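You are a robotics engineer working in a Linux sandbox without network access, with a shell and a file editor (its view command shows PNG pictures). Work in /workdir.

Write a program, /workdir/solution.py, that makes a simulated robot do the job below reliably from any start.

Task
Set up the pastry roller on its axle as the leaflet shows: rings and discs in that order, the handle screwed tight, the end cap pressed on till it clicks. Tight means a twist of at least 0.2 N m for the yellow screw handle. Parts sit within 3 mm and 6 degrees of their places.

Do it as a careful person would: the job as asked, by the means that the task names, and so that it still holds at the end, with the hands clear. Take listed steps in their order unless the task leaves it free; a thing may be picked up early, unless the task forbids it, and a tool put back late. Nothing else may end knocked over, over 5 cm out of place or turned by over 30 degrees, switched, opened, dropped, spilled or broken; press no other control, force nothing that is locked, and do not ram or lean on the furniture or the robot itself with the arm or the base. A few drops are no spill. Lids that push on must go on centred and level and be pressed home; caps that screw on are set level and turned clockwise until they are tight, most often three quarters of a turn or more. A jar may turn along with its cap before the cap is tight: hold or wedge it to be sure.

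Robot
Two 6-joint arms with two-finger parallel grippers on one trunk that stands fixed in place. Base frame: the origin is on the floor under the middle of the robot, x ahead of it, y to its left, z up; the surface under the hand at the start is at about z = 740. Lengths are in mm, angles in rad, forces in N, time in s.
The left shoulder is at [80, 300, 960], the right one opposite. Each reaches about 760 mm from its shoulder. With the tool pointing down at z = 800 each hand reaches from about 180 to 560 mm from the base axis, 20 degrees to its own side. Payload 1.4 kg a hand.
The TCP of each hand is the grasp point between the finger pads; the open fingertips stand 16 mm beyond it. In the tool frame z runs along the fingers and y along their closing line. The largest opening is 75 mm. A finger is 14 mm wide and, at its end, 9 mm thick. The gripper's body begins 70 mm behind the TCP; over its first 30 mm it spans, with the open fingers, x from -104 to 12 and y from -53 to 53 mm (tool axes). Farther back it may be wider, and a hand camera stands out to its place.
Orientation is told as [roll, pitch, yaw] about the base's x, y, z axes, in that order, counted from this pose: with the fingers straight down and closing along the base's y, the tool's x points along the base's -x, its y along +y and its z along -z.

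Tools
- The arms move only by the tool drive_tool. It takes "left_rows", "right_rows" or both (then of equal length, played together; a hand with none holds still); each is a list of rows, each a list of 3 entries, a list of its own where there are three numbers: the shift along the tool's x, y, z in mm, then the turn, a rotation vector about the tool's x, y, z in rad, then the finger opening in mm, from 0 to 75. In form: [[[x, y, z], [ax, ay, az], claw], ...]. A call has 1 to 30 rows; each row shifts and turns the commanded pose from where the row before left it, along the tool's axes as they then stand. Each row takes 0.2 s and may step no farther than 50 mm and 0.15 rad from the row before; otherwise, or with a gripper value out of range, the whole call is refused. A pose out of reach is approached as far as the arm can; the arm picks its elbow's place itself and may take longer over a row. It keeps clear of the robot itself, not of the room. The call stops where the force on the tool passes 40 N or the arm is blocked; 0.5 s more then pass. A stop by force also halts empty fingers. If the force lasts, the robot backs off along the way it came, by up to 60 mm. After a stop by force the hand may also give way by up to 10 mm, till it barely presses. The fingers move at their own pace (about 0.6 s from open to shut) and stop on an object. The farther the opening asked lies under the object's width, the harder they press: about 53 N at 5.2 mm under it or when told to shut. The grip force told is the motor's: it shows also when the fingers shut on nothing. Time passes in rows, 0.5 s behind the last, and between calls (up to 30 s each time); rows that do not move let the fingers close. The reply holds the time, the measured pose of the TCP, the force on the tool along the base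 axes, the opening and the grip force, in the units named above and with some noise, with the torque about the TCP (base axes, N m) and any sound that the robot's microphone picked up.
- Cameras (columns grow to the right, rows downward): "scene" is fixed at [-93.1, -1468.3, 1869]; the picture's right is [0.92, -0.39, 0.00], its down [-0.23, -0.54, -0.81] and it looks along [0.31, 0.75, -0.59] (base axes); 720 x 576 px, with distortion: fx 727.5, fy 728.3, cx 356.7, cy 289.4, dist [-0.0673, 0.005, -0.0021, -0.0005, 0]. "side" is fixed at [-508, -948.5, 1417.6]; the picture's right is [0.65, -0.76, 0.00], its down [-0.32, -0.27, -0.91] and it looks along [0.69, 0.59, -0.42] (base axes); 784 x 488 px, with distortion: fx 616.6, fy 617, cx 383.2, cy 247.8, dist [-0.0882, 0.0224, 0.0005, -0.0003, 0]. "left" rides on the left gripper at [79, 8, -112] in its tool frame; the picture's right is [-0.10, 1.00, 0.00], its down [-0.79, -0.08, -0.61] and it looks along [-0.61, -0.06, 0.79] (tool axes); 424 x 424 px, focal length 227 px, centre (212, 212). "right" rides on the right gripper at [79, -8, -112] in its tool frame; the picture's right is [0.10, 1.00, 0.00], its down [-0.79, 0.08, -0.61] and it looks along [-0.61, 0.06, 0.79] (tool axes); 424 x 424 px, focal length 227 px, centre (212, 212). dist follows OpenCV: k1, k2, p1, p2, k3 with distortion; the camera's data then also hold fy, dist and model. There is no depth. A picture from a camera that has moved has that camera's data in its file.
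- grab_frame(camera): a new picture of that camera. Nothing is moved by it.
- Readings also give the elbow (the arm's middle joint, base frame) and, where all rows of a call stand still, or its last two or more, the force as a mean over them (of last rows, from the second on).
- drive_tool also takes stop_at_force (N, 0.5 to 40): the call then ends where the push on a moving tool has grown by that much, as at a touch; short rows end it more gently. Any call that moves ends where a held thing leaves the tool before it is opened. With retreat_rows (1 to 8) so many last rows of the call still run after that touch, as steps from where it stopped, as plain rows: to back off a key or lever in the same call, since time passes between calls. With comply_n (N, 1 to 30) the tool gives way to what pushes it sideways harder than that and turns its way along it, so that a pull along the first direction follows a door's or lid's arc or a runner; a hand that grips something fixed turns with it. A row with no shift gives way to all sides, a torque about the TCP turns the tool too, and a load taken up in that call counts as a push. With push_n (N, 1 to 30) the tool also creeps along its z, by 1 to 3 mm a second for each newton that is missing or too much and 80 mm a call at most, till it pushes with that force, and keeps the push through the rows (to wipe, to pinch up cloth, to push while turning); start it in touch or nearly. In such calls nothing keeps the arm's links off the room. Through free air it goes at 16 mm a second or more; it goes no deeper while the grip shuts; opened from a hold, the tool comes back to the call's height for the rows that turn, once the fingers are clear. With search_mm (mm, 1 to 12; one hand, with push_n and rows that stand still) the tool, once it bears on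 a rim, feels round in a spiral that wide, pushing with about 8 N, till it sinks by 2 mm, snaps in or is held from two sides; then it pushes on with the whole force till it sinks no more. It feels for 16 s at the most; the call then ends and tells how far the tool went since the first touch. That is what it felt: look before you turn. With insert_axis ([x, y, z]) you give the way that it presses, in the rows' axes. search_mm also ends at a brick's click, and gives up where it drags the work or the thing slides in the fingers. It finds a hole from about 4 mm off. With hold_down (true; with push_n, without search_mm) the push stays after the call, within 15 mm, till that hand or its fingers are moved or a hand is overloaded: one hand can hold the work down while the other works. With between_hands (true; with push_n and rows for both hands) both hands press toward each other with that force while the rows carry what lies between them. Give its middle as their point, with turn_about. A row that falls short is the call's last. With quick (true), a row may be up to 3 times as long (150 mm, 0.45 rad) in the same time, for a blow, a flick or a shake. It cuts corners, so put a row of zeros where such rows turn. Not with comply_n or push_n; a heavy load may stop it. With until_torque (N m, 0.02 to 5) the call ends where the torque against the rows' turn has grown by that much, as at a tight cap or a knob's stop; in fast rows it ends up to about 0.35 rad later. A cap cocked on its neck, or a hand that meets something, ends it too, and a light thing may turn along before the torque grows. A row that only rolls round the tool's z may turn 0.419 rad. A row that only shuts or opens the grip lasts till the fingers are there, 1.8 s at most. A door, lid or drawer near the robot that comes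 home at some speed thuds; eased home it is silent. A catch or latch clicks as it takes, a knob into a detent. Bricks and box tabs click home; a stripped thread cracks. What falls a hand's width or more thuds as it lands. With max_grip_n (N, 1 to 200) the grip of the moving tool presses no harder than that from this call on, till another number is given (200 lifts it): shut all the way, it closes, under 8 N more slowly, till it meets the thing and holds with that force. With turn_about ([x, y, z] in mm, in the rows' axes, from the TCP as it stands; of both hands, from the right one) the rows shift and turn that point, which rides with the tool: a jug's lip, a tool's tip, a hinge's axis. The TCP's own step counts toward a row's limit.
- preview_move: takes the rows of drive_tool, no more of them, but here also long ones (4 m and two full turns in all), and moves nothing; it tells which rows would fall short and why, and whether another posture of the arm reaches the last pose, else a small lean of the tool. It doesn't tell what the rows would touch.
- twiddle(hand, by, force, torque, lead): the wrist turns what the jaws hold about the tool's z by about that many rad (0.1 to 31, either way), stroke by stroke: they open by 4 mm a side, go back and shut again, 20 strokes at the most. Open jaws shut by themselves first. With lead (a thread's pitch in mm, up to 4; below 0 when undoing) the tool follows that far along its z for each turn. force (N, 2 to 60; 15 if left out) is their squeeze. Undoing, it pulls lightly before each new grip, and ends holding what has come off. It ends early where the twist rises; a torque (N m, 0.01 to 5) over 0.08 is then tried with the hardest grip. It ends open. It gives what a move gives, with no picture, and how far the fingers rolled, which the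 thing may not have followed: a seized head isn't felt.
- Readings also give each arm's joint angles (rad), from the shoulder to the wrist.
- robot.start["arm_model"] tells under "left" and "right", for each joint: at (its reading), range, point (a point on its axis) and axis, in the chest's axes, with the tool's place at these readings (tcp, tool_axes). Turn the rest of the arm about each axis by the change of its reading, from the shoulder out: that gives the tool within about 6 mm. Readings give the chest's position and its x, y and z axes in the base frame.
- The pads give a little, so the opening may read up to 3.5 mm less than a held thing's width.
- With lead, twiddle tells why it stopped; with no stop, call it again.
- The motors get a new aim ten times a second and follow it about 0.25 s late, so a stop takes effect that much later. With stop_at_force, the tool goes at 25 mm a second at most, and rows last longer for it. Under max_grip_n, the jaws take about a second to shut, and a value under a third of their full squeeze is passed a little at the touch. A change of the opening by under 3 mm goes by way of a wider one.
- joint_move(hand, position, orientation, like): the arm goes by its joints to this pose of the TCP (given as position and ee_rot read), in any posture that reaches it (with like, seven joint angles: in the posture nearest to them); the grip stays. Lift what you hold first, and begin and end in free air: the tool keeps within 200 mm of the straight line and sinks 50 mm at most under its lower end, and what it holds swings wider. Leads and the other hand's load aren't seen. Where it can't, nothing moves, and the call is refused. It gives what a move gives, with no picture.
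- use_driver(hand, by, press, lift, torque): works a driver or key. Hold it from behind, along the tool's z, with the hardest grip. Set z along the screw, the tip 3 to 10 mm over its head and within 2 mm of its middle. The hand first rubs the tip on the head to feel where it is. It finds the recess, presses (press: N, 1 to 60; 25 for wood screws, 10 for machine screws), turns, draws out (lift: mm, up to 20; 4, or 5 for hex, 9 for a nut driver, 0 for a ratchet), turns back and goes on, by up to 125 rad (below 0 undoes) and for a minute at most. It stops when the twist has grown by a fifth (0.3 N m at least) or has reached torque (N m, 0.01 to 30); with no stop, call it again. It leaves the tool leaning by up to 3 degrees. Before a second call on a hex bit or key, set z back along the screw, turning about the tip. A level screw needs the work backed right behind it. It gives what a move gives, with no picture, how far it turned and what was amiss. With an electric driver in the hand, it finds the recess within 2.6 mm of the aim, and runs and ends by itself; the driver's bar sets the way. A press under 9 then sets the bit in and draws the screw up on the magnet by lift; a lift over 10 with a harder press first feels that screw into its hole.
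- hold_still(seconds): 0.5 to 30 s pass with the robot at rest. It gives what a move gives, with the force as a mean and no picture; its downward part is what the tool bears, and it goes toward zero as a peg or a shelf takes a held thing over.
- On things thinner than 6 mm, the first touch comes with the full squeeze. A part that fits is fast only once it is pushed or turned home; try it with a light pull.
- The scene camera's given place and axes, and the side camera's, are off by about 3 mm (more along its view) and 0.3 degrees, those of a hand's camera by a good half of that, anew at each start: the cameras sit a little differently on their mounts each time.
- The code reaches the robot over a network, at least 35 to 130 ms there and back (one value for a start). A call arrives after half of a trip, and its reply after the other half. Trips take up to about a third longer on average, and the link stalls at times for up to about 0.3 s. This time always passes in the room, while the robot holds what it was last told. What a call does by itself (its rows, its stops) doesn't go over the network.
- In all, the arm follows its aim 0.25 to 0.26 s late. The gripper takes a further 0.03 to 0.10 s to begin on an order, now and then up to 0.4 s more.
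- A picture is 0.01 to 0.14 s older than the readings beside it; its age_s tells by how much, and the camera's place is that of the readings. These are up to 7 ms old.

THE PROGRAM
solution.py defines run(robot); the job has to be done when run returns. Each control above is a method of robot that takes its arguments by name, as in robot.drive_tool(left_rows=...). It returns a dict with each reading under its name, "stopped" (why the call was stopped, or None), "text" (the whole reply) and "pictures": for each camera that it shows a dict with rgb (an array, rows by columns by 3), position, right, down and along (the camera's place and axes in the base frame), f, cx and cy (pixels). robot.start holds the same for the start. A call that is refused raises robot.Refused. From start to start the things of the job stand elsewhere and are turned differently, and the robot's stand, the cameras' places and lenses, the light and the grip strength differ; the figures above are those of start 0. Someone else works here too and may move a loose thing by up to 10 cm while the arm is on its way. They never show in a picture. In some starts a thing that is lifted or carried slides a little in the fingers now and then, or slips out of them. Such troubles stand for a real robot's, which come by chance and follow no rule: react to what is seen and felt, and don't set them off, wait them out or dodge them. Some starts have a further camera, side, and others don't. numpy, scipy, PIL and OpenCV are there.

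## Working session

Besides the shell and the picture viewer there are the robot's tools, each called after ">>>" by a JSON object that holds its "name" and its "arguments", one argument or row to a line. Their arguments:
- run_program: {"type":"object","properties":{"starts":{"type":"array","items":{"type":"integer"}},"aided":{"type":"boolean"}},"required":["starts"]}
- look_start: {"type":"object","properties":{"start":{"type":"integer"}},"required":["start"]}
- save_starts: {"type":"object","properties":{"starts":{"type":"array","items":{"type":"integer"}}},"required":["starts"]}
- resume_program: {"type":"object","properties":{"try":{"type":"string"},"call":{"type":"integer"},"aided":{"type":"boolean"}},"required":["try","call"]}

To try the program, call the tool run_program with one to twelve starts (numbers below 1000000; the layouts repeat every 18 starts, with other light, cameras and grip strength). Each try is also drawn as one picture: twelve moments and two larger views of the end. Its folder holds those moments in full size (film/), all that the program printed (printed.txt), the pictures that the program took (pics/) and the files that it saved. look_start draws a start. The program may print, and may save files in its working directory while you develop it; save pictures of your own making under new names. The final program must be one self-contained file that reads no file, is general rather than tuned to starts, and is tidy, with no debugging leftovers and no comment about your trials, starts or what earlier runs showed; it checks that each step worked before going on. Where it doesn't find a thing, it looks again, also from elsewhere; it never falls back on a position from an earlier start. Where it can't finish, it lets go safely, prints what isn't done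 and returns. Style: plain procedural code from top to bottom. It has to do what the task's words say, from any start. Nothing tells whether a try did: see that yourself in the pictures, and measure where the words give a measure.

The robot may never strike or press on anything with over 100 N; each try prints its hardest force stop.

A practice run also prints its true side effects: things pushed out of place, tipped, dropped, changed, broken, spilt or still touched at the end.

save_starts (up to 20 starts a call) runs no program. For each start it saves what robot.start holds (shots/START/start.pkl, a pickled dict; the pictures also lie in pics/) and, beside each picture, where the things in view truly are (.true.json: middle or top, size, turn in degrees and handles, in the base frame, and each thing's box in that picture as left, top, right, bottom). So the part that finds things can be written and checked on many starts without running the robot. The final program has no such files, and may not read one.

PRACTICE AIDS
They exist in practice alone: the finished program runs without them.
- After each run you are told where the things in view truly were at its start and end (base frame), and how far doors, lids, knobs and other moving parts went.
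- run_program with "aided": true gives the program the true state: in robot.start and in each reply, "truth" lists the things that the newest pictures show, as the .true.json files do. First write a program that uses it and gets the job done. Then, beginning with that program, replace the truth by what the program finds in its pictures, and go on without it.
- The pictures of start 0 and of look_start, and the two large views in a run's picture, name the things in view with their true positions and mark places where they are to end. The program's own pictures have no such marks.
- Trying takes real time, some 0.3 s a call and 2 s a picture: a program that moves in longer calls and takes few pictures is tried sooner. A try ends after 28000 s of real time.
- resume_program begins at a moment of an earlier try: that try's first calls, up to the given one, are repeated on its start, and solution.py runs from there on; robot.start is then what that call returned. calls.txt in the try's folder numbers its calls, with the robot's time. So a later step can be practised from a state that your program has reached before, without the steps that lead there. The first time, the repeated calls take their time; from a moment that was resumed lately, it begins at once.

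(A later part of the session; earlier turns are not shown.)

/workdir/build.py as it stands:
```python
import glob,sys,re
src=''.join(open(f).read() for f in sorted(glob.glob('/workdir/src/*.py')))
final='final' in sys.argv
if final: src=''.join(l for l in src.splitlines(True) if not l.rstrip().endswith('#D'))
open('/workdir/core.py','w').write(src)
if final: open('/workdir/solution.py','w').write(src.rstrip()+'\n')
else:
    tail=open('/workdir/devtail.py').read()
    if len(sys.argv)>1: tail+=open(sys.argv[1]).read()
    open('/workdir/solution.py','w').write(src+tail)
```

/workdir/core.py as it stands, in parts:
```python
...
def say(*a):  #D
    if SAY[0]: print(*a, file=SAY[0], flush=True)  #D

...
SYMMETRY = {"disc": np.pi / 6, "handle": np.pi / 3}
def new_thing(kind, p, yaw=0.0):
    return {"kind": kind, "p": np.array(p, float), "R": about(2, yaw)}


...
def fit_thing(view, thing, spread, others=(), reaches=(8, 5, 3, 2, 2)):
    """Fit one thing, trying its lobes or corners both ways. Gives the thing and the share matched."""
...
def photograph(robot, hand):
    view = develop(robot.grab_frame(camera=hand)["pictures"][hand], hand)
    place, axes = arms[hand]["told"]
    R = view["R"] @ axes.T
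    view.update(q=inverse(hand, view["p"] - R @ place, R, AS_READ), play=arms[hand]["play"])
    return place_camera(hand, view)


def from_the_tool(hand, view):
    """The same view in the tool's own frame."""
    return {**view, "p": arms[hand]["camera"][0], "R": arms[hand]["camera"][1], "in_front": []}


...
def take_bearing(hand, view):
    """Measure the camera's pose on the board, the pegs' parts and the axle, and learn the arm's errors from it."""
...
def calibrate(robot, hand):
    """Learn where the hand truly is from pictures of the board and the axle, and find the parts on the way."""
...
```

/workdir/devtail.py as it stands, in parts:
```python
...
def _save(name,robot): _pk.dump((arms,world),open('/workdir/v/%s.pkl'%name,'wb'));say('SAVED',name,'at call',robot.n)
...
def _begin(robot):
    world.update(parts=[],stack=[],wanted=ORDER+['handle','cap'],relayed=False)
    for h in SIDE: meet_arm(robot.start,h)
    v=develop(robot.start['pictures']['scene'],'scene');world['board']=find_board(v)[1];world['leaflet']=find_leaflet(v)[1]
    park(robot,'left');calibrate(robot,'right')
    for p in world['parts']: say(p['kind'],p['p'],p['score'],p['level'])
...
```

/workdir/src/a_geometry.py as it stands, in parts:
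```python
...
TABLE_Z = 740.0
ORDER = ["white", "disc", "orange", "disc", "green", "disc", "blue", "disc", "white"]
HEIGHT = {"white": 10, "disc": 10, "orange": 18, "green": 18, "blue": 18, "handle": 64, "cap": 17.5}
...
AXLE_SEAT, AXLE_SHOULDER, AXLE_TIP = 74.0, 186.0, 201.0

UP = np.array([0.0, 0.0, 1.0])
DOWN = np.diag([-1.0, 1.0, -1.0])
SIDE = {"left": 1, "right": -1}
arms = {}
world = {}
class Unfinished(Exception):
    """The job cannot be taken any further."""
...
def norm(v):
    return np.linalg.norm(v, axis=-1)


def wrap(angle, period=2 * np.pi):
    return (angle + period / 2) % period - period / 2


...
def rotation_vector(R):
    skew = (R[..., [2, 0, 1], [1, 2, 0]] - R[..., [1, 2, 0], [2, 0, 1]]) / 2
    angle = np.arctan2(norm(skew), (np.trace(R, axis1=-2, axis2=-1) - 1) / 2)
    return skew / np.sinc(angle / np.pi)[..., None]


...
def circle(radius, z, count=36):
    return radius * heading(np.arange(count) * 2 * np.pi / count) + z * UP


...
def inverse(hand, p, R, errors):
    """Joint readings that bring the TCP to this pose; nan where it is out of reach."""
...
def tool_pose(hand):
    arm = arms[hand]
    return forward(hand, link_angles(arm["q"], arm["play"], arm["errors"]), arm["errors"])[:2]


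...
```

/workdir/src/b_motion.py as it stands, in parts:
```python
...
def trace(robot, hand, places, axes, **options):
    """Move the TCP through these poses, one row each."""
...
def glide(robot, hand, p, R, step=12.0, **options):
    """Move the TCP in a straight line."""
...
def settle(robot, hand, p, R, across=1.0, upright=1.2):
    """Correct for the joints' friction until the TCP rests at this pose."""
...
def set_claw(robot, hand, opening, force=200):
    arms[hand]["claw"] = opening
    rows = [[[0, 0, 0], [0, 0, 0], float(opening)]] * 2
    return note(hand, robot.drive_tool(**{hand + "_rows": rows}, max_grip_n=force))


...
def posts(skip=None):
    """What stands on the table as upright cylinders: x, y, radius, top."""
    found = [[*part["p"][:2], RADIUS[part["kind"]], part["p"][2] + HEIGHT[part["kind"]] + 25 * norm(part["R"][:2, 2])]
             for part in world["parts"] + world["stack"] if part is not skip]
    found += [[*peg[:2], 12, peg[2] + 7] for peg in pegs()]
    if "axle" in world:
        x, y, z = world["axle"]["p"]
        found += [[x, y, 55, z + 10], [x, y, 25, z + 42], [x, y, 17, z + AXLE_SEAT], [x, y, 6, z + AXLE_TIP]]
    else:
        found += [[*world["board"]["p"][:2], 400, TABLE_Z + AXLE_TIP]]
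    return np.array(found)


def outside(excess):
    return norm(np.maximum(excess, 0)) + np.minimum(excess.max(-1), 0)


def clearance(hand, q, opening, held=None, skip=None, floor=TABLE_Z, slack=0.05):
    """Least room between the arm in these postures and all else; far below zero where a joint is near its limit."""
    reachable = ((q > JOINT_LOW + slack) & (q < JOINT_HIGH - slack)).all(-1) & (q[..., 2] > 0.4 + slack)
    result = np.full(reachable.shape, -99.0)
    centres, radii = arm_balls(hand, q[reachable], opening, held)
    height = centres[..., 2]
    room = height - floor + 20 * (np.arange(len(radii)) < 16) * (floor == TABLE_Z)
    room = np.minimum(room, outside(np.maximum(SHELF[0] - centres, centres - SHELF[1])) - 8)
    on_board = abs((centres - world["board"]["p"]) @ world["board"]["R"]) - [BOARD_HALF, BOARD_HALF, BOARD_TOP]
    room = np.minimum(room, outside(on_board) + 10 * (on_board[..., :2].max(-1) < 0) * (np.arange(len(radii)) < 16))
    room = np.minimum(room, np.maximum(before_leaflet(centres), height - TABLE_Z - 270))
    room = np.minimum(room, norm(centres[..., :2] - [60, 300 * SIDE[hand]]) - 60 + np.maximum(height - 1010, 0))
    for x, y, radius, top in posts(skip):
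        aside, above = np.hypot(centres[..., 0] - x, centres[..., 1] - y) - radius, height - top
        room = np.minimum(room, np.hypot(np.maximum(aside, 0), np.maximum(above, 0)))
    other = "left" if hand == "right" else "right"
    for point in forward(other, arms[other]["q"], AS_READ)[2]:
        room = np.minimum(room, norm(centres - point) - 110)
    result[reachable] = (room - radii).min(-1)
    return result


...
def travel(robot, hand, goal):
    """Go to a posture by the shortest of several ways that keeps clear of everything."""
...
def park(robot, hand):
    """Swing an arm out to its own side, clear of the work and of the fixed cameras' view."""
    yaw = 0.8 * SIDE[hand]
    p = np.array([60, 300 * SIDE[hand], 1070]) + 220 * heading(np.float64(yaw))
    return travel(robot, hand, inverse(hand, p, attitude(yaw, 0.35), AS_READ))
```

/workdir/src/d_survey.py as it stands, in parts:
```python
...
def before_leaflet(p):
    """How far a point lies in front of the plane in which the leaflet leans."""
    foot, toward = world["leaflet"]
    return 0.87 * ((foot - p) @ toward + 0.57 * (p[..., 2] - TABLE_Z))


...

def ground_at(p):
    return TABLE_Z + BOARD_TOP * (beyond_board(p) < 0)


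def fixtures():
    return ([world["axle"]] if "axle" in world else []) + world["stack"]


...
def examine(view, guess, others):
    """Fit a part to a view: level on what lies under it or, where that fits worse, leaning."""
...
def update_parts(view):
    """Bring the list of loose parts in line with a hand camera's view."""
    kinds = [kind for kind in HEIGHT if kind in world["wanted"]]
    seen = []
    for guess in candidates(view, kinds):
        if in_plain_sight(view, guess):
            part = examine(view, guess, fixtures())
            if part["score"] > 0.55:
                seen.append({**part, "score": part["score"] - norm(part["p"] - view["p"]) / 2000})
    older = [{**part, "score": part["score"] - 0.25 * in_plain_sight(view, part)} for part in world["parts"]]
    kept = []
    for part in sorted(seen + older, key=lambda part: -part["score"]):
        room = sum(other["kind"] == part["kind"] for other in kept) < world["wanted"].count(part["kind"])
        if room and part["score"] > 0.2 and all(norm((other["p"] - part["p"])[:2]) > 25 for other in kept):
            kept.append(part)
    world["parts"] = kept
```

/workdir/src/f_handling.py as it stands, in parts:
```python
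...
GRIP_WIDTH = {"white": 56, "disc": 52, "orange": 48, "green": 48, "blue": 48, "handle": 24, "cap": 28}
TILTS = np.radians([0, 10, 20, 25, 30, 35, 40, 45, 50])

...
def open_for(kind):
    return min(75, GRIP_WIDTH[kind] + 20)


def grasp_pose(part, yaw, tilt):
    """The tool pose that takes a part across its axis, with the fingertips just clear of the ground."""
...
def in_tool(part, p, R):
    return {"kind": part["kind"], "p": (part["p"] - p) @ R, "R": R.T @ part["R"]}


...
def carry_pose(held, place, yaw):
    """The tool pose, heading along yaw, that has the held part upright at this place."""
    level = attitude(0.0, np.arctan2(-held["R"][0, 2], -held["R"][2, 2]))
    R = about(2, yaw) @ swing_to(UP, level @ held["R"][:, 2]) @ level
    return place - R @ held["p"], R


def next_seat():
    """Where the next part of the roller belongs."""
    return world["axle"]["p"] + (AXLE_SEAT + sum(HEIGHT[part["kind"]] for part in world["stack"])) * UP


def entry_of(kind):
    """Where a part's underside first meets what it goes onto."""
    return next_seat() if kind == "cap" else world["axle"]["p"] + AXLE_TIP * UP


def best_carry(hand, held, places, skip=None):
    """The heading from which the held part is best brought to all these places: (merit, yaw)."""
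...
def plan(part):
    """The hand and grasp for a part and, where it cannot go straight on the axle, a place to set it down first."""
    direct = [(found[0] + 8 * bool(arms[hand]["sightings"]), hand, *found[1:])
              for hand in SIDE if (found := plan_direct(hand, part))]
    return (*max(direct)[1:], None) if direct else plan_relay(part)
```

```bash
cd /workdir; python3 - <<'E'
s=open('src/b_motion.py').read()
s=s.replace('''        found += [[x, y, 55, z + 10], [x, y, 25, z + 42], [x, y, 17, z + AXLE_SEAT], [x, y, 6, z + AXLE_TIP]]
''','''        found += [[x, y, 26, z + 45], [x, y, 17, z + AXLE_SEAT], [x, y, 6, z + AXLE_TIP]]
''')
s=s.replace('''    room = np.minimum(room, np.maximum(before_leaflet(centres), height - TABLE_Z - 270))
''','''    room = np.minimum(room, np.maximum(before_leaflet(centres), height - TABLE_Z - 270))
    if "axle" in world:
        room = np.minimum(room, outside(abs(from_stand(centres)) - STAND))
''')
open('src/b_motion.py','w').write(s)
s=open('src/a_geometry.py').read()
s=s.replace('''
UP = np.array''','''STAND = np.array([41.0, 41.0, 8.0])

UP = np.array''',1)
open('src/a_geometry.py','w').write(s)
s=open('src/d_survey.py').read()
s=s.replace('''def ground_at(p):''','''def from_stand(p):
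    """A place in the axes of the stand's square plate, which lies in line with the leaflet."""
    toward = world["leaflet"][1]
    return (p - world["axle"]["p"]) @ np.array([toward, np.cross(UP, toward), UP]).T


def ground_at(p):''')
s=s.replace('''                seen.append({**part, "score": part["score"] - norm(part["p"] - view["p"]) / 2000})''','''                sight = view["p"] - part["p"]
                seen.append({**part, "score": part["score"] - norm(sight) / 2000 - 0.25 * (1 - sight[2] / norm(sight))})''')
open('src/d_survey.py','w').write(s)
s=open('src/f_handling.py').read()
s=s.replace('TILTS = np.radians([0, 10, 20, 25, 30, 35, 40, 45, 50])','TILTS = np.radians([-20, -10, 0, 10, 20, 25, 30, 35, 40, 45, 50])')
s+='''
def ready(robot, hand):
    """Get the other arm out of the way, and this one fit for work."""
    other = "left" if hand == "right" else "right"
    if world["at work"] != hand and not park(robot, other):
        raise Unfinished(f"the {other} arm cannot be moved out of the way")
    world["at work"] = hand
    if not arms[hand]["sightings"]:
        calibrate(robot, hand)


def go_to(robot, hand, p, R):
    return travel(robot, hand, inverse(hand, p, R, arms[hand]["errors"]))


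def forget(part):
    world["parts"] = [other for other in world["parts"] if other is not part]


def let_go(robot, hand):
    """Open the fingers and draw the hand back."""
    arm = arms[hand]
    set_claw(robot, hand, open_for(arm["held"]["kind"]) if arm["held"] else 75)
    arm["held"] = None
    p, R = tool_pose(hand)
    ways = np.array([45 * UP, 30 * UP - 30 * R[:, 2], -55 * R[:, 2]])
    room = clearance(hand, inverse(hand, p + ways, np.array([R] * 3), arm["errors"]), arm["claw"])
    glide(robot, hand, p + ways[np.argmax(room)], R)


def check_hold(hand, view):
    """Whether the part is still in the fingers; notes how it now sits there."""
    arm, held = arms[hand], arms[hand]["held"]
    if abs(arm["width"] - GRIP_WIDTH[held["kind"]]) > 9:
        return False
    model = {**held, "kind": "shaded white" if held["kind"] == "white" else held["kind"]}
    view = from_the_tool(hand, view)
    fitted, share = fit_thing(view, model, [1.2, 0.6, 1.2, 0.015, 0.05, 0.03], (), (4, 3, 2, 2))
    say("  hold", held["p"], fitted["p"] - held["p"], fitted["R"][:, 2] - held["R"][:, 2], "%.2f" % share, arm["width"])  #D
    arm["held"] = {**fitted, "kind": held["kind"]}
    return True


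def pick(robot, hand, part, yaw, tilt):
    """Take a part. False if it is no longer as it was seen, or the fingers did not get it."""
    arm, kind = arms[hand], part["kind"]
    p, R = grasp_pose(part, yaw, tilt)
    arm["claw"] = open_for(kind)
    if not go_to(robot, hand, p + 45 * UP, R):
        return False
    view = photograph(robot, hand)
    take_bearing(hand, view)
    seen = examine(view, part, fixtures() + [other for other in world["parts"] if other is not part])
    say("  seen", kind, seen["p"], seen["p"] - part["p"], seen["R"][:, 2], "%.2f" % seen["score"], seen["level"])  #D
    changed = norm(seen["p"] - part["p"]) > 10 or norm(seen["R"][:, 2] - part["R"][:, 2]) > 0.15
    if seen["score"] < 0.5:
        forget(part)
        update_parts(view)
        return False
    if kind in SYMMETRY:
        yaw += wrap(rotation_vector(seen["R"] @ part["R"].T)[2], SYMMETRY[kind])
    part.update(seen)
    if changed:
        return False
    p, R = grasp_pose(part, yaw, tilt)
    glide(robot, hand, p + (HEIGHT[kind] / 4 + 14) * UP, R)
    glide(robot, hand, p + 2 * UP, R, step=6)
    settle(robot, hand, p, R, across=1.5)
    set_claw(robot, hand, 0)
    arm["held"] = in_tool(part, *tool_pose(hand))
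    arm["held"]["p"][1] = -HEIGHT[kind] / 2 * arm["held"]["R"][1, 2]
    forget(part)
    say("  grip", arm["width"], tool_pose(hand)[0] - p)  #D
    glide(robot, hand, p + 14 * UP, R, step=5, push=0)
    glide(robot, hand, p + 40 * UP, R)
    if check_hold(hand, photograph(robot, hand)):
        return True
    let_go(robot, hand)
    return False


# ---------------------------------------------------------------- putting on

def line_up(robot, hand):
    """Bring the held part over the axle. Gives the tool pose at which the two just meet, or None."""
    arm, kind = arms[hand], arms[hand]["held"]["kind"]
    merit, yaw = best_carry(hand, arm["held"], [entry_of(kind) + 22 * UP, entry_of(kind) - 14 * UP * (kind != "cap")])
    if merit < -50 or not go_to(robot, hand, *carry_pose(arm["held"], entry_of(kind) + 22 * UP, yaw)):
        return None
    for gap in (10, 4):
        view = photograph(robot, hand)
        if not check_hold(hand, view):
            return None
        if gap == 10:
            take_bearing(hand, view)
        p, R = carry_pose(arm["held"], entry_of(kind), yaw)
        glide(robot, hand, p + gap * UP, R, step=6)
    settle(robot, hand, p + 4 * UP, R)
    return p, R


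def stir(robot, hand, p, R, radii, push):
    """Feel round in widening circles, bearing down lightly, until the held part sinks in."""
    rest = tool_pose(hand)[0][2]
    for radius in radii:
        places = np.r_[p[:2], rest] + np.vstack([circle(radius, 0, 12), np.zeros((1, 3))])
        trace(robot, hand, places, np.array([R] * len(places)), push=push)
        say("  stir", radius, tool_pose(hand)[0] - p, arms[hand]["force"])  #D
        if tool_pose(hand)[0][2] < rest - 3:
            return True
    return False


def sink(robot, hand, p, R, radii):
    """Lower the held part to this pose over a rim that it may catch on."""
    glide(robot, hand, p, R, step=3, push=0)
    say("  sink", tool_pose(hand)[0] - p, arms[hand]["force"])  #D
    return tool_pose(hand)[0][2] < p[2] + 4 or stir(robot, hand, p, R, radii, 4)


def slide_on(robot, hand, p, R):
    """Thread the held ring or disc on the axle and take it down as far as the hand has room."""
    arm = arms[hand]
    if not (sink(robot, hand, p - 8 * UP, R, (2, 4, 6)) and sink(robot, hand, p - 24 * UP, R, (1.5, 2.5, 3.5))):
        glide(robot, hand, p + 22 * UP, R, step=6, push=0)
        return False
    fingertips = p[2] - 16 * -R[2, 2] - 7 * abs(R[2, 0])
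    deepest = min(min(fingertips, entry_of("ring")[2]) - next_seat()[2] - 2,
                  (entry_of("ring")[2] - p[2]) + 60 / -R[2, 2] + 2 * R[2, 0])
    if deepest > 26:
        glide(robot, hand, p - deepest * UP, R, step=8, push=0)
    say("  down", deepest, tool_pose(hand)[0] - p, arm["force"])  #D
    return True

'''
open('src/f_handling.py','w').write(s)
s=open('devtail.py').read()
s=s.replace("park(robot,'left');calibrate(robot,'right')","world['at work']=None;ready(robot,'right')")
open('devtail.py','w').write(s)
E
cat > x1.py <<'E'
@_wrap
def run(robot):
    _begin(robot)
    for kind in ORDER:
        for attempt in range(3):
            part=next(p for p in world['parts'] if p['kind']==kind)
            h,yaw,tilt,place=plan(part);say('PLAN',kind,h,yaw,tilt);ready(robot,h);arm=arms[h]
            if pick(robot,h,part,yaw,tilt): break
        pose=line_up(robot,h)
        if not slide_on(robot,h,*pose): return
        photograph(robot,h)
        let_go(robot,h);world['stack'].append(new_thing(kind,next_seat()));photograph(robot,h);_save('s0_%d'%len(world['stack']),robot)
E
python3 build.py x1.py; python3 t12.py 7 17
```

```text
7 wR20 dR30 O!![710. -29.] dR30 G!![581. -67.] dR30 bR30 dR30 wR30 hL45 cR30 4s
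17 wR30 dR30 oL30 dR35 gL-20* dR30 bR35 dR-10* wR40 hR30 cL30 8s
```

```bash
cd /workdir; python3 - <<'E'
s=open('src/f_handling.py').read()
a=s.index('    fingertips = p[2]');b=s.index('    if deepest > 26')
s=s[:a]+'''    tip = world["axle"]["p"] + AXLE_TIP * UP
    fingertips = p[2] + 16 * R[2, 2] - 7 * abs(R[2, 0])
    deepest = min(min(fingertips, tip[2]) - next_seat()[2] - 2, ((tip - p) @ R[:, 2] + 58) / -R[2, 2])
'''+s[b:]
s=s.replace('''    if not (sink(robot, hand, p - 8 * UP, R, (2, 4, 6)) and sink(robot, hand, p - 24 * UP, R, (1.5, 2.5, 3.5))):
''','''    past_shoulder = min(24, TABLE_Z + AXLE_TIP - next_seat()[2] - 2)
    if not (sink(robot, hand, p - 8 * UP, R, (2, 4, 6)) and sink(robot, hand, p - past_shoulder * UP, R, (1.5, 2.5, 3.5))):
''')
open('src/f_handling.py','w').write(s)
E
python3 build.py x1.py
```

```text
(no output)
```

>>> {"name": "run_program", "arguments": {
  "starts": [0],
  "aided": true
}}

```text
start 0: the program ran to its end; ended at 277 s after 176 calls; force stops 1, the hardest at 42 N; side effects: roller grooved is still touched; picture: runs/007_start0/film.png
truly, at the start (base frame, mm): white guide ring middle [401.0, -313.0, 761.0], turned -94.0 degrees; yellow fluted disc middle [328.0, -135.0, 761.0], turned -94.0 degrees; orange ribbed ring middle [521.0, -450.0, 749.0], turned -167.0 degrees; yellow fluted disc middle [407.0, -227.0, 761.0], turned -94.0 degrees; green dotted ring middle [475.0, -41.0, 749.0], turned 1.0 degrees; yellow fluted disc middle [487.0, -320.0, 761.0], turned -94.0 degrees; blue grooved ring middle [320.0, -406.0, 749.0], turned 18.0 degrees; yellow fluted disc middle [322.0, -221.0, 761.0], turned -94.0 degrees; white guide ring middle [500.0, -148.0, 761.0], turned -94.0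 degrees; yellow screw handle middle [624.0, -367.0, 772.0], turned 151.0 degrees; black end cap middle [489.0, -537.0, 749.0], turned -15.0 degrees; roller axle middle [388.0, -432.0, 844.0], turned -90.0 degrees; clear gift box middle [383.0, 278.0, 758.0], turned -90.0 degrees; yellow pineapple cookie middle [326.0, 126.0, 757.0], turned -90.0 degrees; brown cocoa cookie middle [392.0, 126.0, 757.0], turned -90.0 degrees; red divider strip middle [517.0, 373.0, 760.0], turned -90.0 degrees
truly, at the end (base frame, mm): white guide ring middle [388.0, -432.0, 819.0], turned -123.0 degrees; yellow fluted disc middle [387.0, -432.0, 829.0], turned -156.0 degrees; orange ribbed ring middle [387.0, -432.0, 843.0], turned -136.0 degrees; yellow fluted disc middle [388.0, -432.0, 885.0], turned -134.0 degrees; green dotted ring middle [387.0, -432.0, 871.0], turned -50.0 degrees; yellow fluted disc middle [487.0, -319.0, 761.0], turned -94.0 degrees; blue grooved ring middle [318.0, -405.0, 788.0], turned 19.0 degrees; yellow fluted disc middle [388.0, -432.0, 857.0], turned -157.0 degrees; white guide ring middle [500.0, -148.0, 761.0], turned -94.0 degrees; yellow screw handle middle [624.0, -367.0, 772.0], turned 151.0 degrees; black end cap middle [489.0, -537.0, 749.0], turned -15.0 degrees; roller axle middle [388.0, -432.0, 844.0], turned -90.0 degrees; wooden peg board middle [408.0, -227.0, 751.0], turned -94.0 degrees; clear gift box middle [383.0, 278.0, 758.0], turned -90.0 degrees; red divider strip middle [517.0, 373.0, 760.0], turned -90.0 degrees
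Traceback (most recent call last):
  File "solution.py", line 1271, in run
    try: body(r)
         ~~~~^^^
  File "solution.py", line 1295, in run
    if not slide_on(robot,h,*pose): return
           ~~~~~~~~^^^^^^^^^^^^^^^
TypeError: Value after * must be an iterable, not NoneType
```

```bash
cd /workdir; cat > lg.sh <<'E'
#!/bin/bash
# lg.sh run [from-pattern]
grep -v "bearing\|refit\|travel\|\] picture\|axle?\|joints allow\|SAVED" runs/$1*/say.txt | cut -c1-${2:-150} | sed 's/  */ /g' | awk '/settle/{n++;l=$0;next}{if(n)print " settle x" n substr(l,8);n=0;print}'
E
chmod +x lg.sh; ./lg.sh 007 | head -90; grep -B3 -A1 "STOP" runs/007*/say.txt | grep -v "joints allow" | tail -8 | cut -c1-300
```

```text
disc [ 334.28 -137.98 756. ] 0.8207887781695619 True
green [482.33 -46.39 740. ] 0.739620434774967 True
blue [ 322.95 -411.11 740. ] 0.723819238984896 True
disc [ 326.02 -225.28 756. ] 0.7185279111424848 True
cap [ 487.01 -535.8 746.27] 0.6550650334864979 False
disc [ 411.35 -233.19 756. ] 0.6061894619334007 True
orange [ 522.19 -457.37 740. ] 0.5960056718220774 True
white [ 403.32 -318.32 753.24] 0.5399429108055454 False
disc [ 489.77 -326.57 756. ] 0.535592837295833 True
white [ 504.56 -154.44 756. ] 0.45731069854925477 True
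handle [ 626.44 -374.27 740. ] 0.4499592560355151 True
PLAN white right 0.2084792440109468 0.5235987755982988
 seen white [ 399.99 -318.37 755.56] [-3.34 -0.05 2.32] [-0.14 -0.03 0.99] 0.80 False
 settle x2 [-0.04 -0.17 -0.1 ]
 grip 51.1 [1.14 0.49 0.02]
 hold [ 3.54 0.01 11.57] [-0.72 -0.24 2.43] [ 0.07 -0. -0.04] 0.45 51.2
 hold [ 2.82 -0.23 14. ] [-0.14 0.6 1.99] [-0.04 -0.01 0.02] 0.49 51.2
 hold [ 2.68 0.37 15.99] [-0.67 0.19 1.26] [-0. 0.01 0. ] 0.45 51.2
 settle x3 [-0.21 -0.12 -0.7 ]
 sink [ 1.16 -0.59 0.49] [1.3 0.5 1.7]
 sink [ 1.92 -1.15 1.94] [ 0.7 -0.8 0.8]
 down 85.59536131831979 [ -1.12 0.39 -27.56] [-0.9 0.1 0.3]
PLAN disc right 0.6910323672861791 0.5235987755982988
 seen disc [ 333.38 -138.24 756. ] [-0.9 -0.27 0. ] [0. 0. 1.] 0.97 True
 settle x2 [ 1.25 -0.38 0.24]
 grip 51.7 [ 1.09 -0.09 0.24]
 hold [ 3.31 -0. 12.14] [ 0.41 -0.01 -0.04] [-0.01 0. 0.01] 0.57 51.7
 hold [ 3.72 -0.01 12.11] [-0.22 0.01 0.2 ] [ 0. 0. -0.] 0.54 51.7
 hold [ 3.5 -0.01 12.31] [-0.43 -0.04 0.42] [ 0.01 -0. -0.01] 0.57 51.7
 settle x2 [ 0.1 -0.85 0.06]
 sink [ 0.63 -0.11 1.77] [ 0.5 -1. 1.6]
 sink [ 1.21 -0.29 2.4 ] [-0.6 -0.5 1.1]
 down 81.53555045842036 [ 1.38 -1. -80.92] [-1.7 1.5 0.9]
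PLAN orange right -0.8517722677703483 0.5235987755982988
 seen orange [ 523.7 -456.9 740. ] [1.52 0.47 0. ] [0. 0. 1.] 0.89 True
 settle x3 [ 0.61 -0.43 0.63]
 grip 44.6 [-0.18 -0.22 -1.32]
 hold [ 5.33 0.01 17.17] [2.08 0.18 1.85] [-0.04 0. 0.03] 0.61 44.6
 hold [ 7.41 0.19 19.02] [ 0.23 -0.18 0.4 ] [-0.02 0.01 0.01] 0.54 44.6
 hold [ 7.64 0.01 19.42] [ 0.04 -0.08 -0.2 ] [ 0. 0.01 -0. ] 0.54 44.6
 settle x3 [-0.17 -0.79 0.14]
 sink [1.08 0.09 0.62] [-0.7 -0.1 0.5]
 sink [ 2.16 -0.48 0.6 ] [ 0.2 -0.6 0.2]
 down 93.02688588609253 [ 2.29 -0.11 -93.5 ] [-2.2 0.4 1.5]
PLAN disc right 0.6968956485921043 0.5235987755982988
 seen disc [ 325.67 -223.74 756. ] [-0.35 1.54 0. ] [0. 0. 1.] 0.94 True
 settle x3 [ 0.1 0.41 -0.1 ]
 grip 51.7 [-0.28 0.34 -0.28]
 hold [ 2.39 0.01 12.08] [-0.58 0.1 0.07] [ 0.01 -0. -0. ] 0.54 51.7
 hold [ 1.81 0.1 12.15] [ 0.97 -0.21 1.69] [-0.06 0.01 0.04] 0.53 51.7
 hold [ 2.79 -0.11 13.84] [-0.05 -0.14 0.42] [-0.01 0.01 0. ] 0.58 51.7
 settle x2 [ 0.35 -0.27 0.42]
 sink [ 0.39 -0.44 -0.95] [ 1.2 -0.5 0.7]
 sink [ 0.36 0.24 -0.93] [-0.2 0.2 0. ]
 down 83.1651661546772 [ 0.66 -0.33 -84.33] [-0.1 0.3 1. ]
PLAN green right 0.5407915069023573 0.5235987755982988
 seen green [482.33 -45.51 740. ] [-0.01 0.87 0. ] [0. 0. 1.] 0.99 True
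 settle x3 [0.71 0.16 0.52]
 grip 45.1 [0.01 0.92 0.43]
 hold [ 6.65 -0. 18.45] [-0.09 0.2 0.28] [-0.05 -0. 0.03] 0.61 45.1
 hold [ 6.56 0.19 18.73] [ 0.23 -0.09 0.06] [-0.01 -0. 0.01] 0.67 45.1
 hold [ 6.79 0.11 18.79] [ 0.06 0.14 -0.05] [ 0. -0.01 -0. ] 0.64 45.1
 settle x6 [ 0.31 -0.38 0.92]
 sink [ 1.81 -0.62 1.35] [ 0.4 -0.8 1.7]
 sink [ 2.12 -0.49 2.42] [0.3 0.6 1.5]
 down 77.0 [ 3.1 -0.92 -75.26] [-0.7 1.6 1.4]
PLAN disc right 0.17290000593348537 0.5235987755982988
 seen disc [ 411.24 -231.88 756. ] [-0.11 1.31 0. ] [0. 0. 1.] 0.96 True
 settle x5 [-0.71 1.12 0.76]
 grip 47.9 [-0.91 -0.34 0.6 ]
 hold [ 1.93 -0.03 13.33] [-0.53 1.07 1.03] [-0.07 -0.04 0.05] 0.54 47.9
 hold [ 1.4 1.04 14.36] [-0.73 0.11 1.07] [ 0. 0. -0.] 0.56 47.9
 hold [ 0.66 1.15 15.43] [-0.48 -0.13 0.77] [-0. 0. 0.] 0.55 47.9
 settle x1 [-0.17 0.61 -0.34]
 sink [ 1.38 -0.05 0.81] [0.2 0.1 1.2]
 sink [-0.3 0.63 -1.09] [-0.4 -0.5 0.6]
 down 55.30732188216905 [ 1.56 -0.01 -55.22] [0.1 0.2 1.2]
PLAN blue right -0.6615853787467776 0.6981317007977318
 seen blue [ 322.41 -410.53 740. ] [-0.54 0.57 0. ] [0. 0. 1.] 0.87 True
 settle x1 [ 0.5 -1.06 1. ]
 grip 45.8 [ 0.16 -1.31 0.77]
 hold [ 8.95 0.04 17.3 ] [ 1.31 -0.28 2.2 ] [-0.05 0.02 0.05] 0.45 45.8
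 no way right [(array([-0.26, 0.12, 2.7 , -0.23, 1.83, 0.35]), np.float64(10.43844175200769)), (array([-0.36, -0.11, 2.07, 0.54, 1.59, 0.07])
Traceback (most recent call last):
 File "solution.py", line 1271, in run
 try: body(r)
 ~~~~^^^
 File "solution.py", line 1295, in run
 if not slide_on(robot,h,*pose): return
 ~~~~~~~~^^^^^^^^^^^^^^^
```

```bash
cd /workdir; ls; wc -l src/*.py devtail.py x1.py build.py; cat src/a_geometry.py src/a_zdev.py
```

```text
__pycache__
ba.py
build.py
cal.pkl
cal.py
cal2.py
cal3.py
cmp.py
col.py
core.py
dev.py
devtail.py
fr.py
kin.py
kin0.py
lg.sh
mont.py
pics
replay.py
runs
s1.py
shots
show.py
solution.py
src
start0
t1.py
t10.py
t11.py
t12.py
t13.py
t14.py
t2.py
t3.py
t4.py
t5.py
t6.py
t7.py
t8.py
t9.py
v
vis0.py
x1.py
  173 src/a_geometry.py
    4 src/a_zdev.py
  219 src/b_motion.py
  235 src/c_vision.py
  179 src/d_survey.py
  180 src/e_looking.py
  261 src/f_handling.py
   34 devtail.py
   12 x1.py
   10 build.py
 1307 total
"""Set up the pastry roller: rings and discs on the axle, handle screwed tight, end cap clicked on.

Lengths are in mm and angles in rad, in the robot's base frame.
"""
import cv2
import numpy as np
from scipy.optimize import least_squares

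TABLE_Z = 740.0
ORDER = ["white", "disc", "orange", "disc", "green", "disc", "blue", "disc", "white"]
HEIGHT = {"white": 10, "disc": 10, "orange": 18, "green": 18, "blue": 18, "handle": 64, "cap": 17.5}
RADIUS = {"white": 28, "disc": 26.5, "orange": 24, "green": 24, "blue": 24, "handle": 17, "cap": 14}
BOARD_HALF, BOARD_TOP, PEG_PITCH, PEG_SEAT = 122.0, 8.0, 86.0, 16.0
AXLE_SEAT, AXLE_SHOULDER, AXLE_TIP = 74.0, 186.0, 201.0
STAND = np.array([41.0, 41.0, 8.0])

UP = np.array([0.0, 0.0, 1.0])
DOWN = np.diag([-1.0, 1.0, -1.0])
SIDE = {"left": 1, "right": -1}

arms = {}
world = {}


class Unfinished(Exception):
    """The job cannot be taken any further."""


# ---------------------------------------------------------------- geometry

def norm(v):
    return np.linalg.norm(v, axis=-1)


def wrap(angle, period=2 * np.pi):
    return (angle + period / 2) % period - period / 2


def rotation(vector):
    return cv2.Rodrigues(np.asarray(vector, float))[0]


def rotation_vector(R):
    skew = (R[..., [2, 0, 1], [1, 2, 0]] - R[..., [1, 2, 0], [2, 0, 1]]) / 2
    angle = np.arctan2(norm(skew), (np.trace(R, axis1=-2, axis2=-1) - 1) / 2)
    return skew / np.sinc(angle / np.pi)[..., None]


def about(axis, angle):
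    """Rotation matrices about base axis 0, 1 or 2."""
    i, j = (axis + 1) % 3, (axis + 2) % 3
    R = np.zeros(np.shape(angle) + (3, 3))
    R[..., axis, axis] = 1
    R[..., i, i] = R[..., j, j] = np.cos(angle)
    R[..., j, i] = np.sin(angle)
    R[..., i, j] = -np.sin(angle)
    return R


def turned(R, v):
    return np.einsum("...ij,...j->...i", R, v)


def attitude(yaw, tilt):
    """Tool axes with a level closing line and the fingers leaning by tilt toward the heading yaw."""
    return about(2, yaw) @ about(1, -tilt) @ DOWN


def yaw_and_tilt(R):
    yaw = np.arctan2(-R[0, 1], R[1, 1])
    return yaw, np.arctan2(R[0, 2] * np.cos(yaw) + R[1, 2] * np.sin(yaw), -R[2, 2])


def heading(yaw):
    return np.stack([np.cos(yaw), np.sin(yaw), 0 * yaw], -1)


def circle(radius, z, count=36):
    return radius * heading(np.arange(count) * 2 * np.pi / count) + z * UP


def drum(radius, low, high, count=36):
    return np.vstack([circle(radius, low, count), circle(radius, high, count)])


def slab(half, low, high):
    return np.array([[x, y, z] for x in (-half, half) for y in (-half, half) for z in (low, high)], float)


# ---------------------------------------------------------------- arm model

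JOINT_LOW = np.array([-2.583, -1.536, 0.035, -1.536, 0.035, -2.059])
JOINT_HIGH = np.array([3.019, 2.059, 3.054, 1.536, 3.107, 2.059])
UPPER_ARM, FOREARM, FOREARM_ANGLE = 264.0, np.hypot(245, 60), np.arctan2(245, 60)
WRIST_DROP, WRIST_TO_TCP = 74.0, np.array([44.0, 0.0, 166.3])

# What sets an arm's true pose apart from its readings, and how large each term is apt to be.
OFFSETS, SHIFT, LEAN, LENGTHS = slice(0, 6), slice(6, 9), slice(9, 11), slice(11, 13)
SAG, TOOL, MOUNT, PLAY = slice(13, 17), slice(17, 20), slice(20, 23), 23
ERROR_SPREAD = np.r_[0.02, 0.03, 0.03, 0.08, 0.04, 0.04, 20, 8, 8, 0.01, 0.02, 2, 2,
                     [0.005] * 4, [0.8] * 3, [0.003] * 3, 0.0007]
USUAL_PLAY = 0.0024
AS_READ = np.zeros(len(ERROR_SPREAD))


def arm_base(hand, errors):
    return np.array([60.0, 300.0 * SIDE[hand], 960.0]) + errors[SHIFT], rotation([*errors[LEAN], 0])


def link_pitches(q):
    fore = q[..., 1] + q[..., 2] - np.pi / 2
    return q[..., 1], fore + FOREARM_ANGLE, fore + q[..., 3] - np.pi / 2


def joint_errors(q, errors):
    upper, fore, wrist = np.sin(link_pitches(q))
    sag, zero = errors[SAG], 0 * upper
    return errors[OFFSETS] + np.stack([zero, sag[0] * upper + sag[1] * fore, sag[2] * fore,
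                                       sag[3] * wrist, zero, zero], -1)


def forward(hand, q, errors):
    """TCP, tool axes and the arm's corner points (elbow, wrist, wrist centre, wrist motor)."""
    side = SIDE[hand]
    q = q + joint_errors(q, errors)
    base, lean = arm_base(hand, errors)
    plane = lean @ about(2, -side * q[..., 0])
    upper, fore, last = (plane @ about(1, pitch) for pitch in link_pitches(q))
    elbow = base + 20 * plane[..., 0] + (UPPER_ARM + errors[LENGTHS][0]) * upper[..., 2]
    wrist = elbow + (FOREARM + errors[LENGTHS][1]) * fore[..., 2]
    centre = wrist - WRIST_DROP * last[..., 2]
    R = last @ about(0, side * (q[..., 4] - np.pi / 2)) @ about(2, side * q[..., 5]) @ DOWN
    return centre + R @ (WRIST_TO_TCP + errors[TOOL]), R, (elbow, wrist, centre, centre + 62 * last[..., 0])


def inverse(hand, p, R, errors):
    """Joint readings that bring the TCP to this pose; nan where it is out of reach."""
    side = SIDE[hand]
    base, lean = arm_base(hand, errors)
    centre = (p - R @ (WRIST_TO_TCP + errors[TOOL]) - base) @ lean
    swing = np.arctan2(centre[..., 1], centre[..., 0])
    M = about(2, -swing) @ lean.T @ R @ DOWN
    pitch = np.arctan2(M[..., 0, 2], M[..., 2, 2])
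    out = norm(centre[..., :2]) - 20 + WRIST_DROP * np.sin(pitch)
    up = centre[..., 2] + WRIST_DROP * np.cos(pitch)
    a, b = np.array([UPPER_ARM, FOREARM]) + errors[LENGTHS]
    with np.errstate(invalid="ignore"):
        bend = np.arccos((out ** 2 + up ** 2 - a * a - b * b) / (2 * a * b))
    shoulder = np.arctan2(out, up) - np.arctan2(b * np.sin(bend), a + b * np.cos(bend))
    q = np.stack([-side * swing, shoulder, np.pi / 2 + bend - FOREARM_ANGLE,
                  np.pi / 2 + pitch - shoulder - bend + FOREARM_ANGLE,
                  np.pi / 2 - side * np.arcsin(np.clip(M[..., 1, 2], -1, 1)),
                  side * np.arctan2(M[..., 1, 0], M[..., 1, 1])], -1)
    return q - joint_errors(q - joint_errors(q, errors), errors)


def link_angles(q, play, errors):
    """The first joint's link trails its motor by some play, on the side it last moved from."""
    return q - np.multiply.outer(play, np.eye(6)[0]) * (USUAL_PLAY + errors[PLAY])


def tool_pose(hand):
    arm = arms[hand]
    return forward(hand, link_angles(arm["q"], arm["play"], arm["errors"]), arm["errors"])[:2]


def camera_pose(hand, q, play, errors):
    p, R, _ = forward(hand, link_angles(q, play, errors), errors)
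    place, axes = arms[hand]["camera"]
    R = R @ rotation(errors[MOUNT])
    return p + R @ place, R @ axes


np.set_printoptions(suppress=True, linewidth=220, precision=2)  #D
SAY = [None]  #D
def say(*a):  #D
    if SAY[0]: print(*a, file=SAY[0], flush=True)  #D
```

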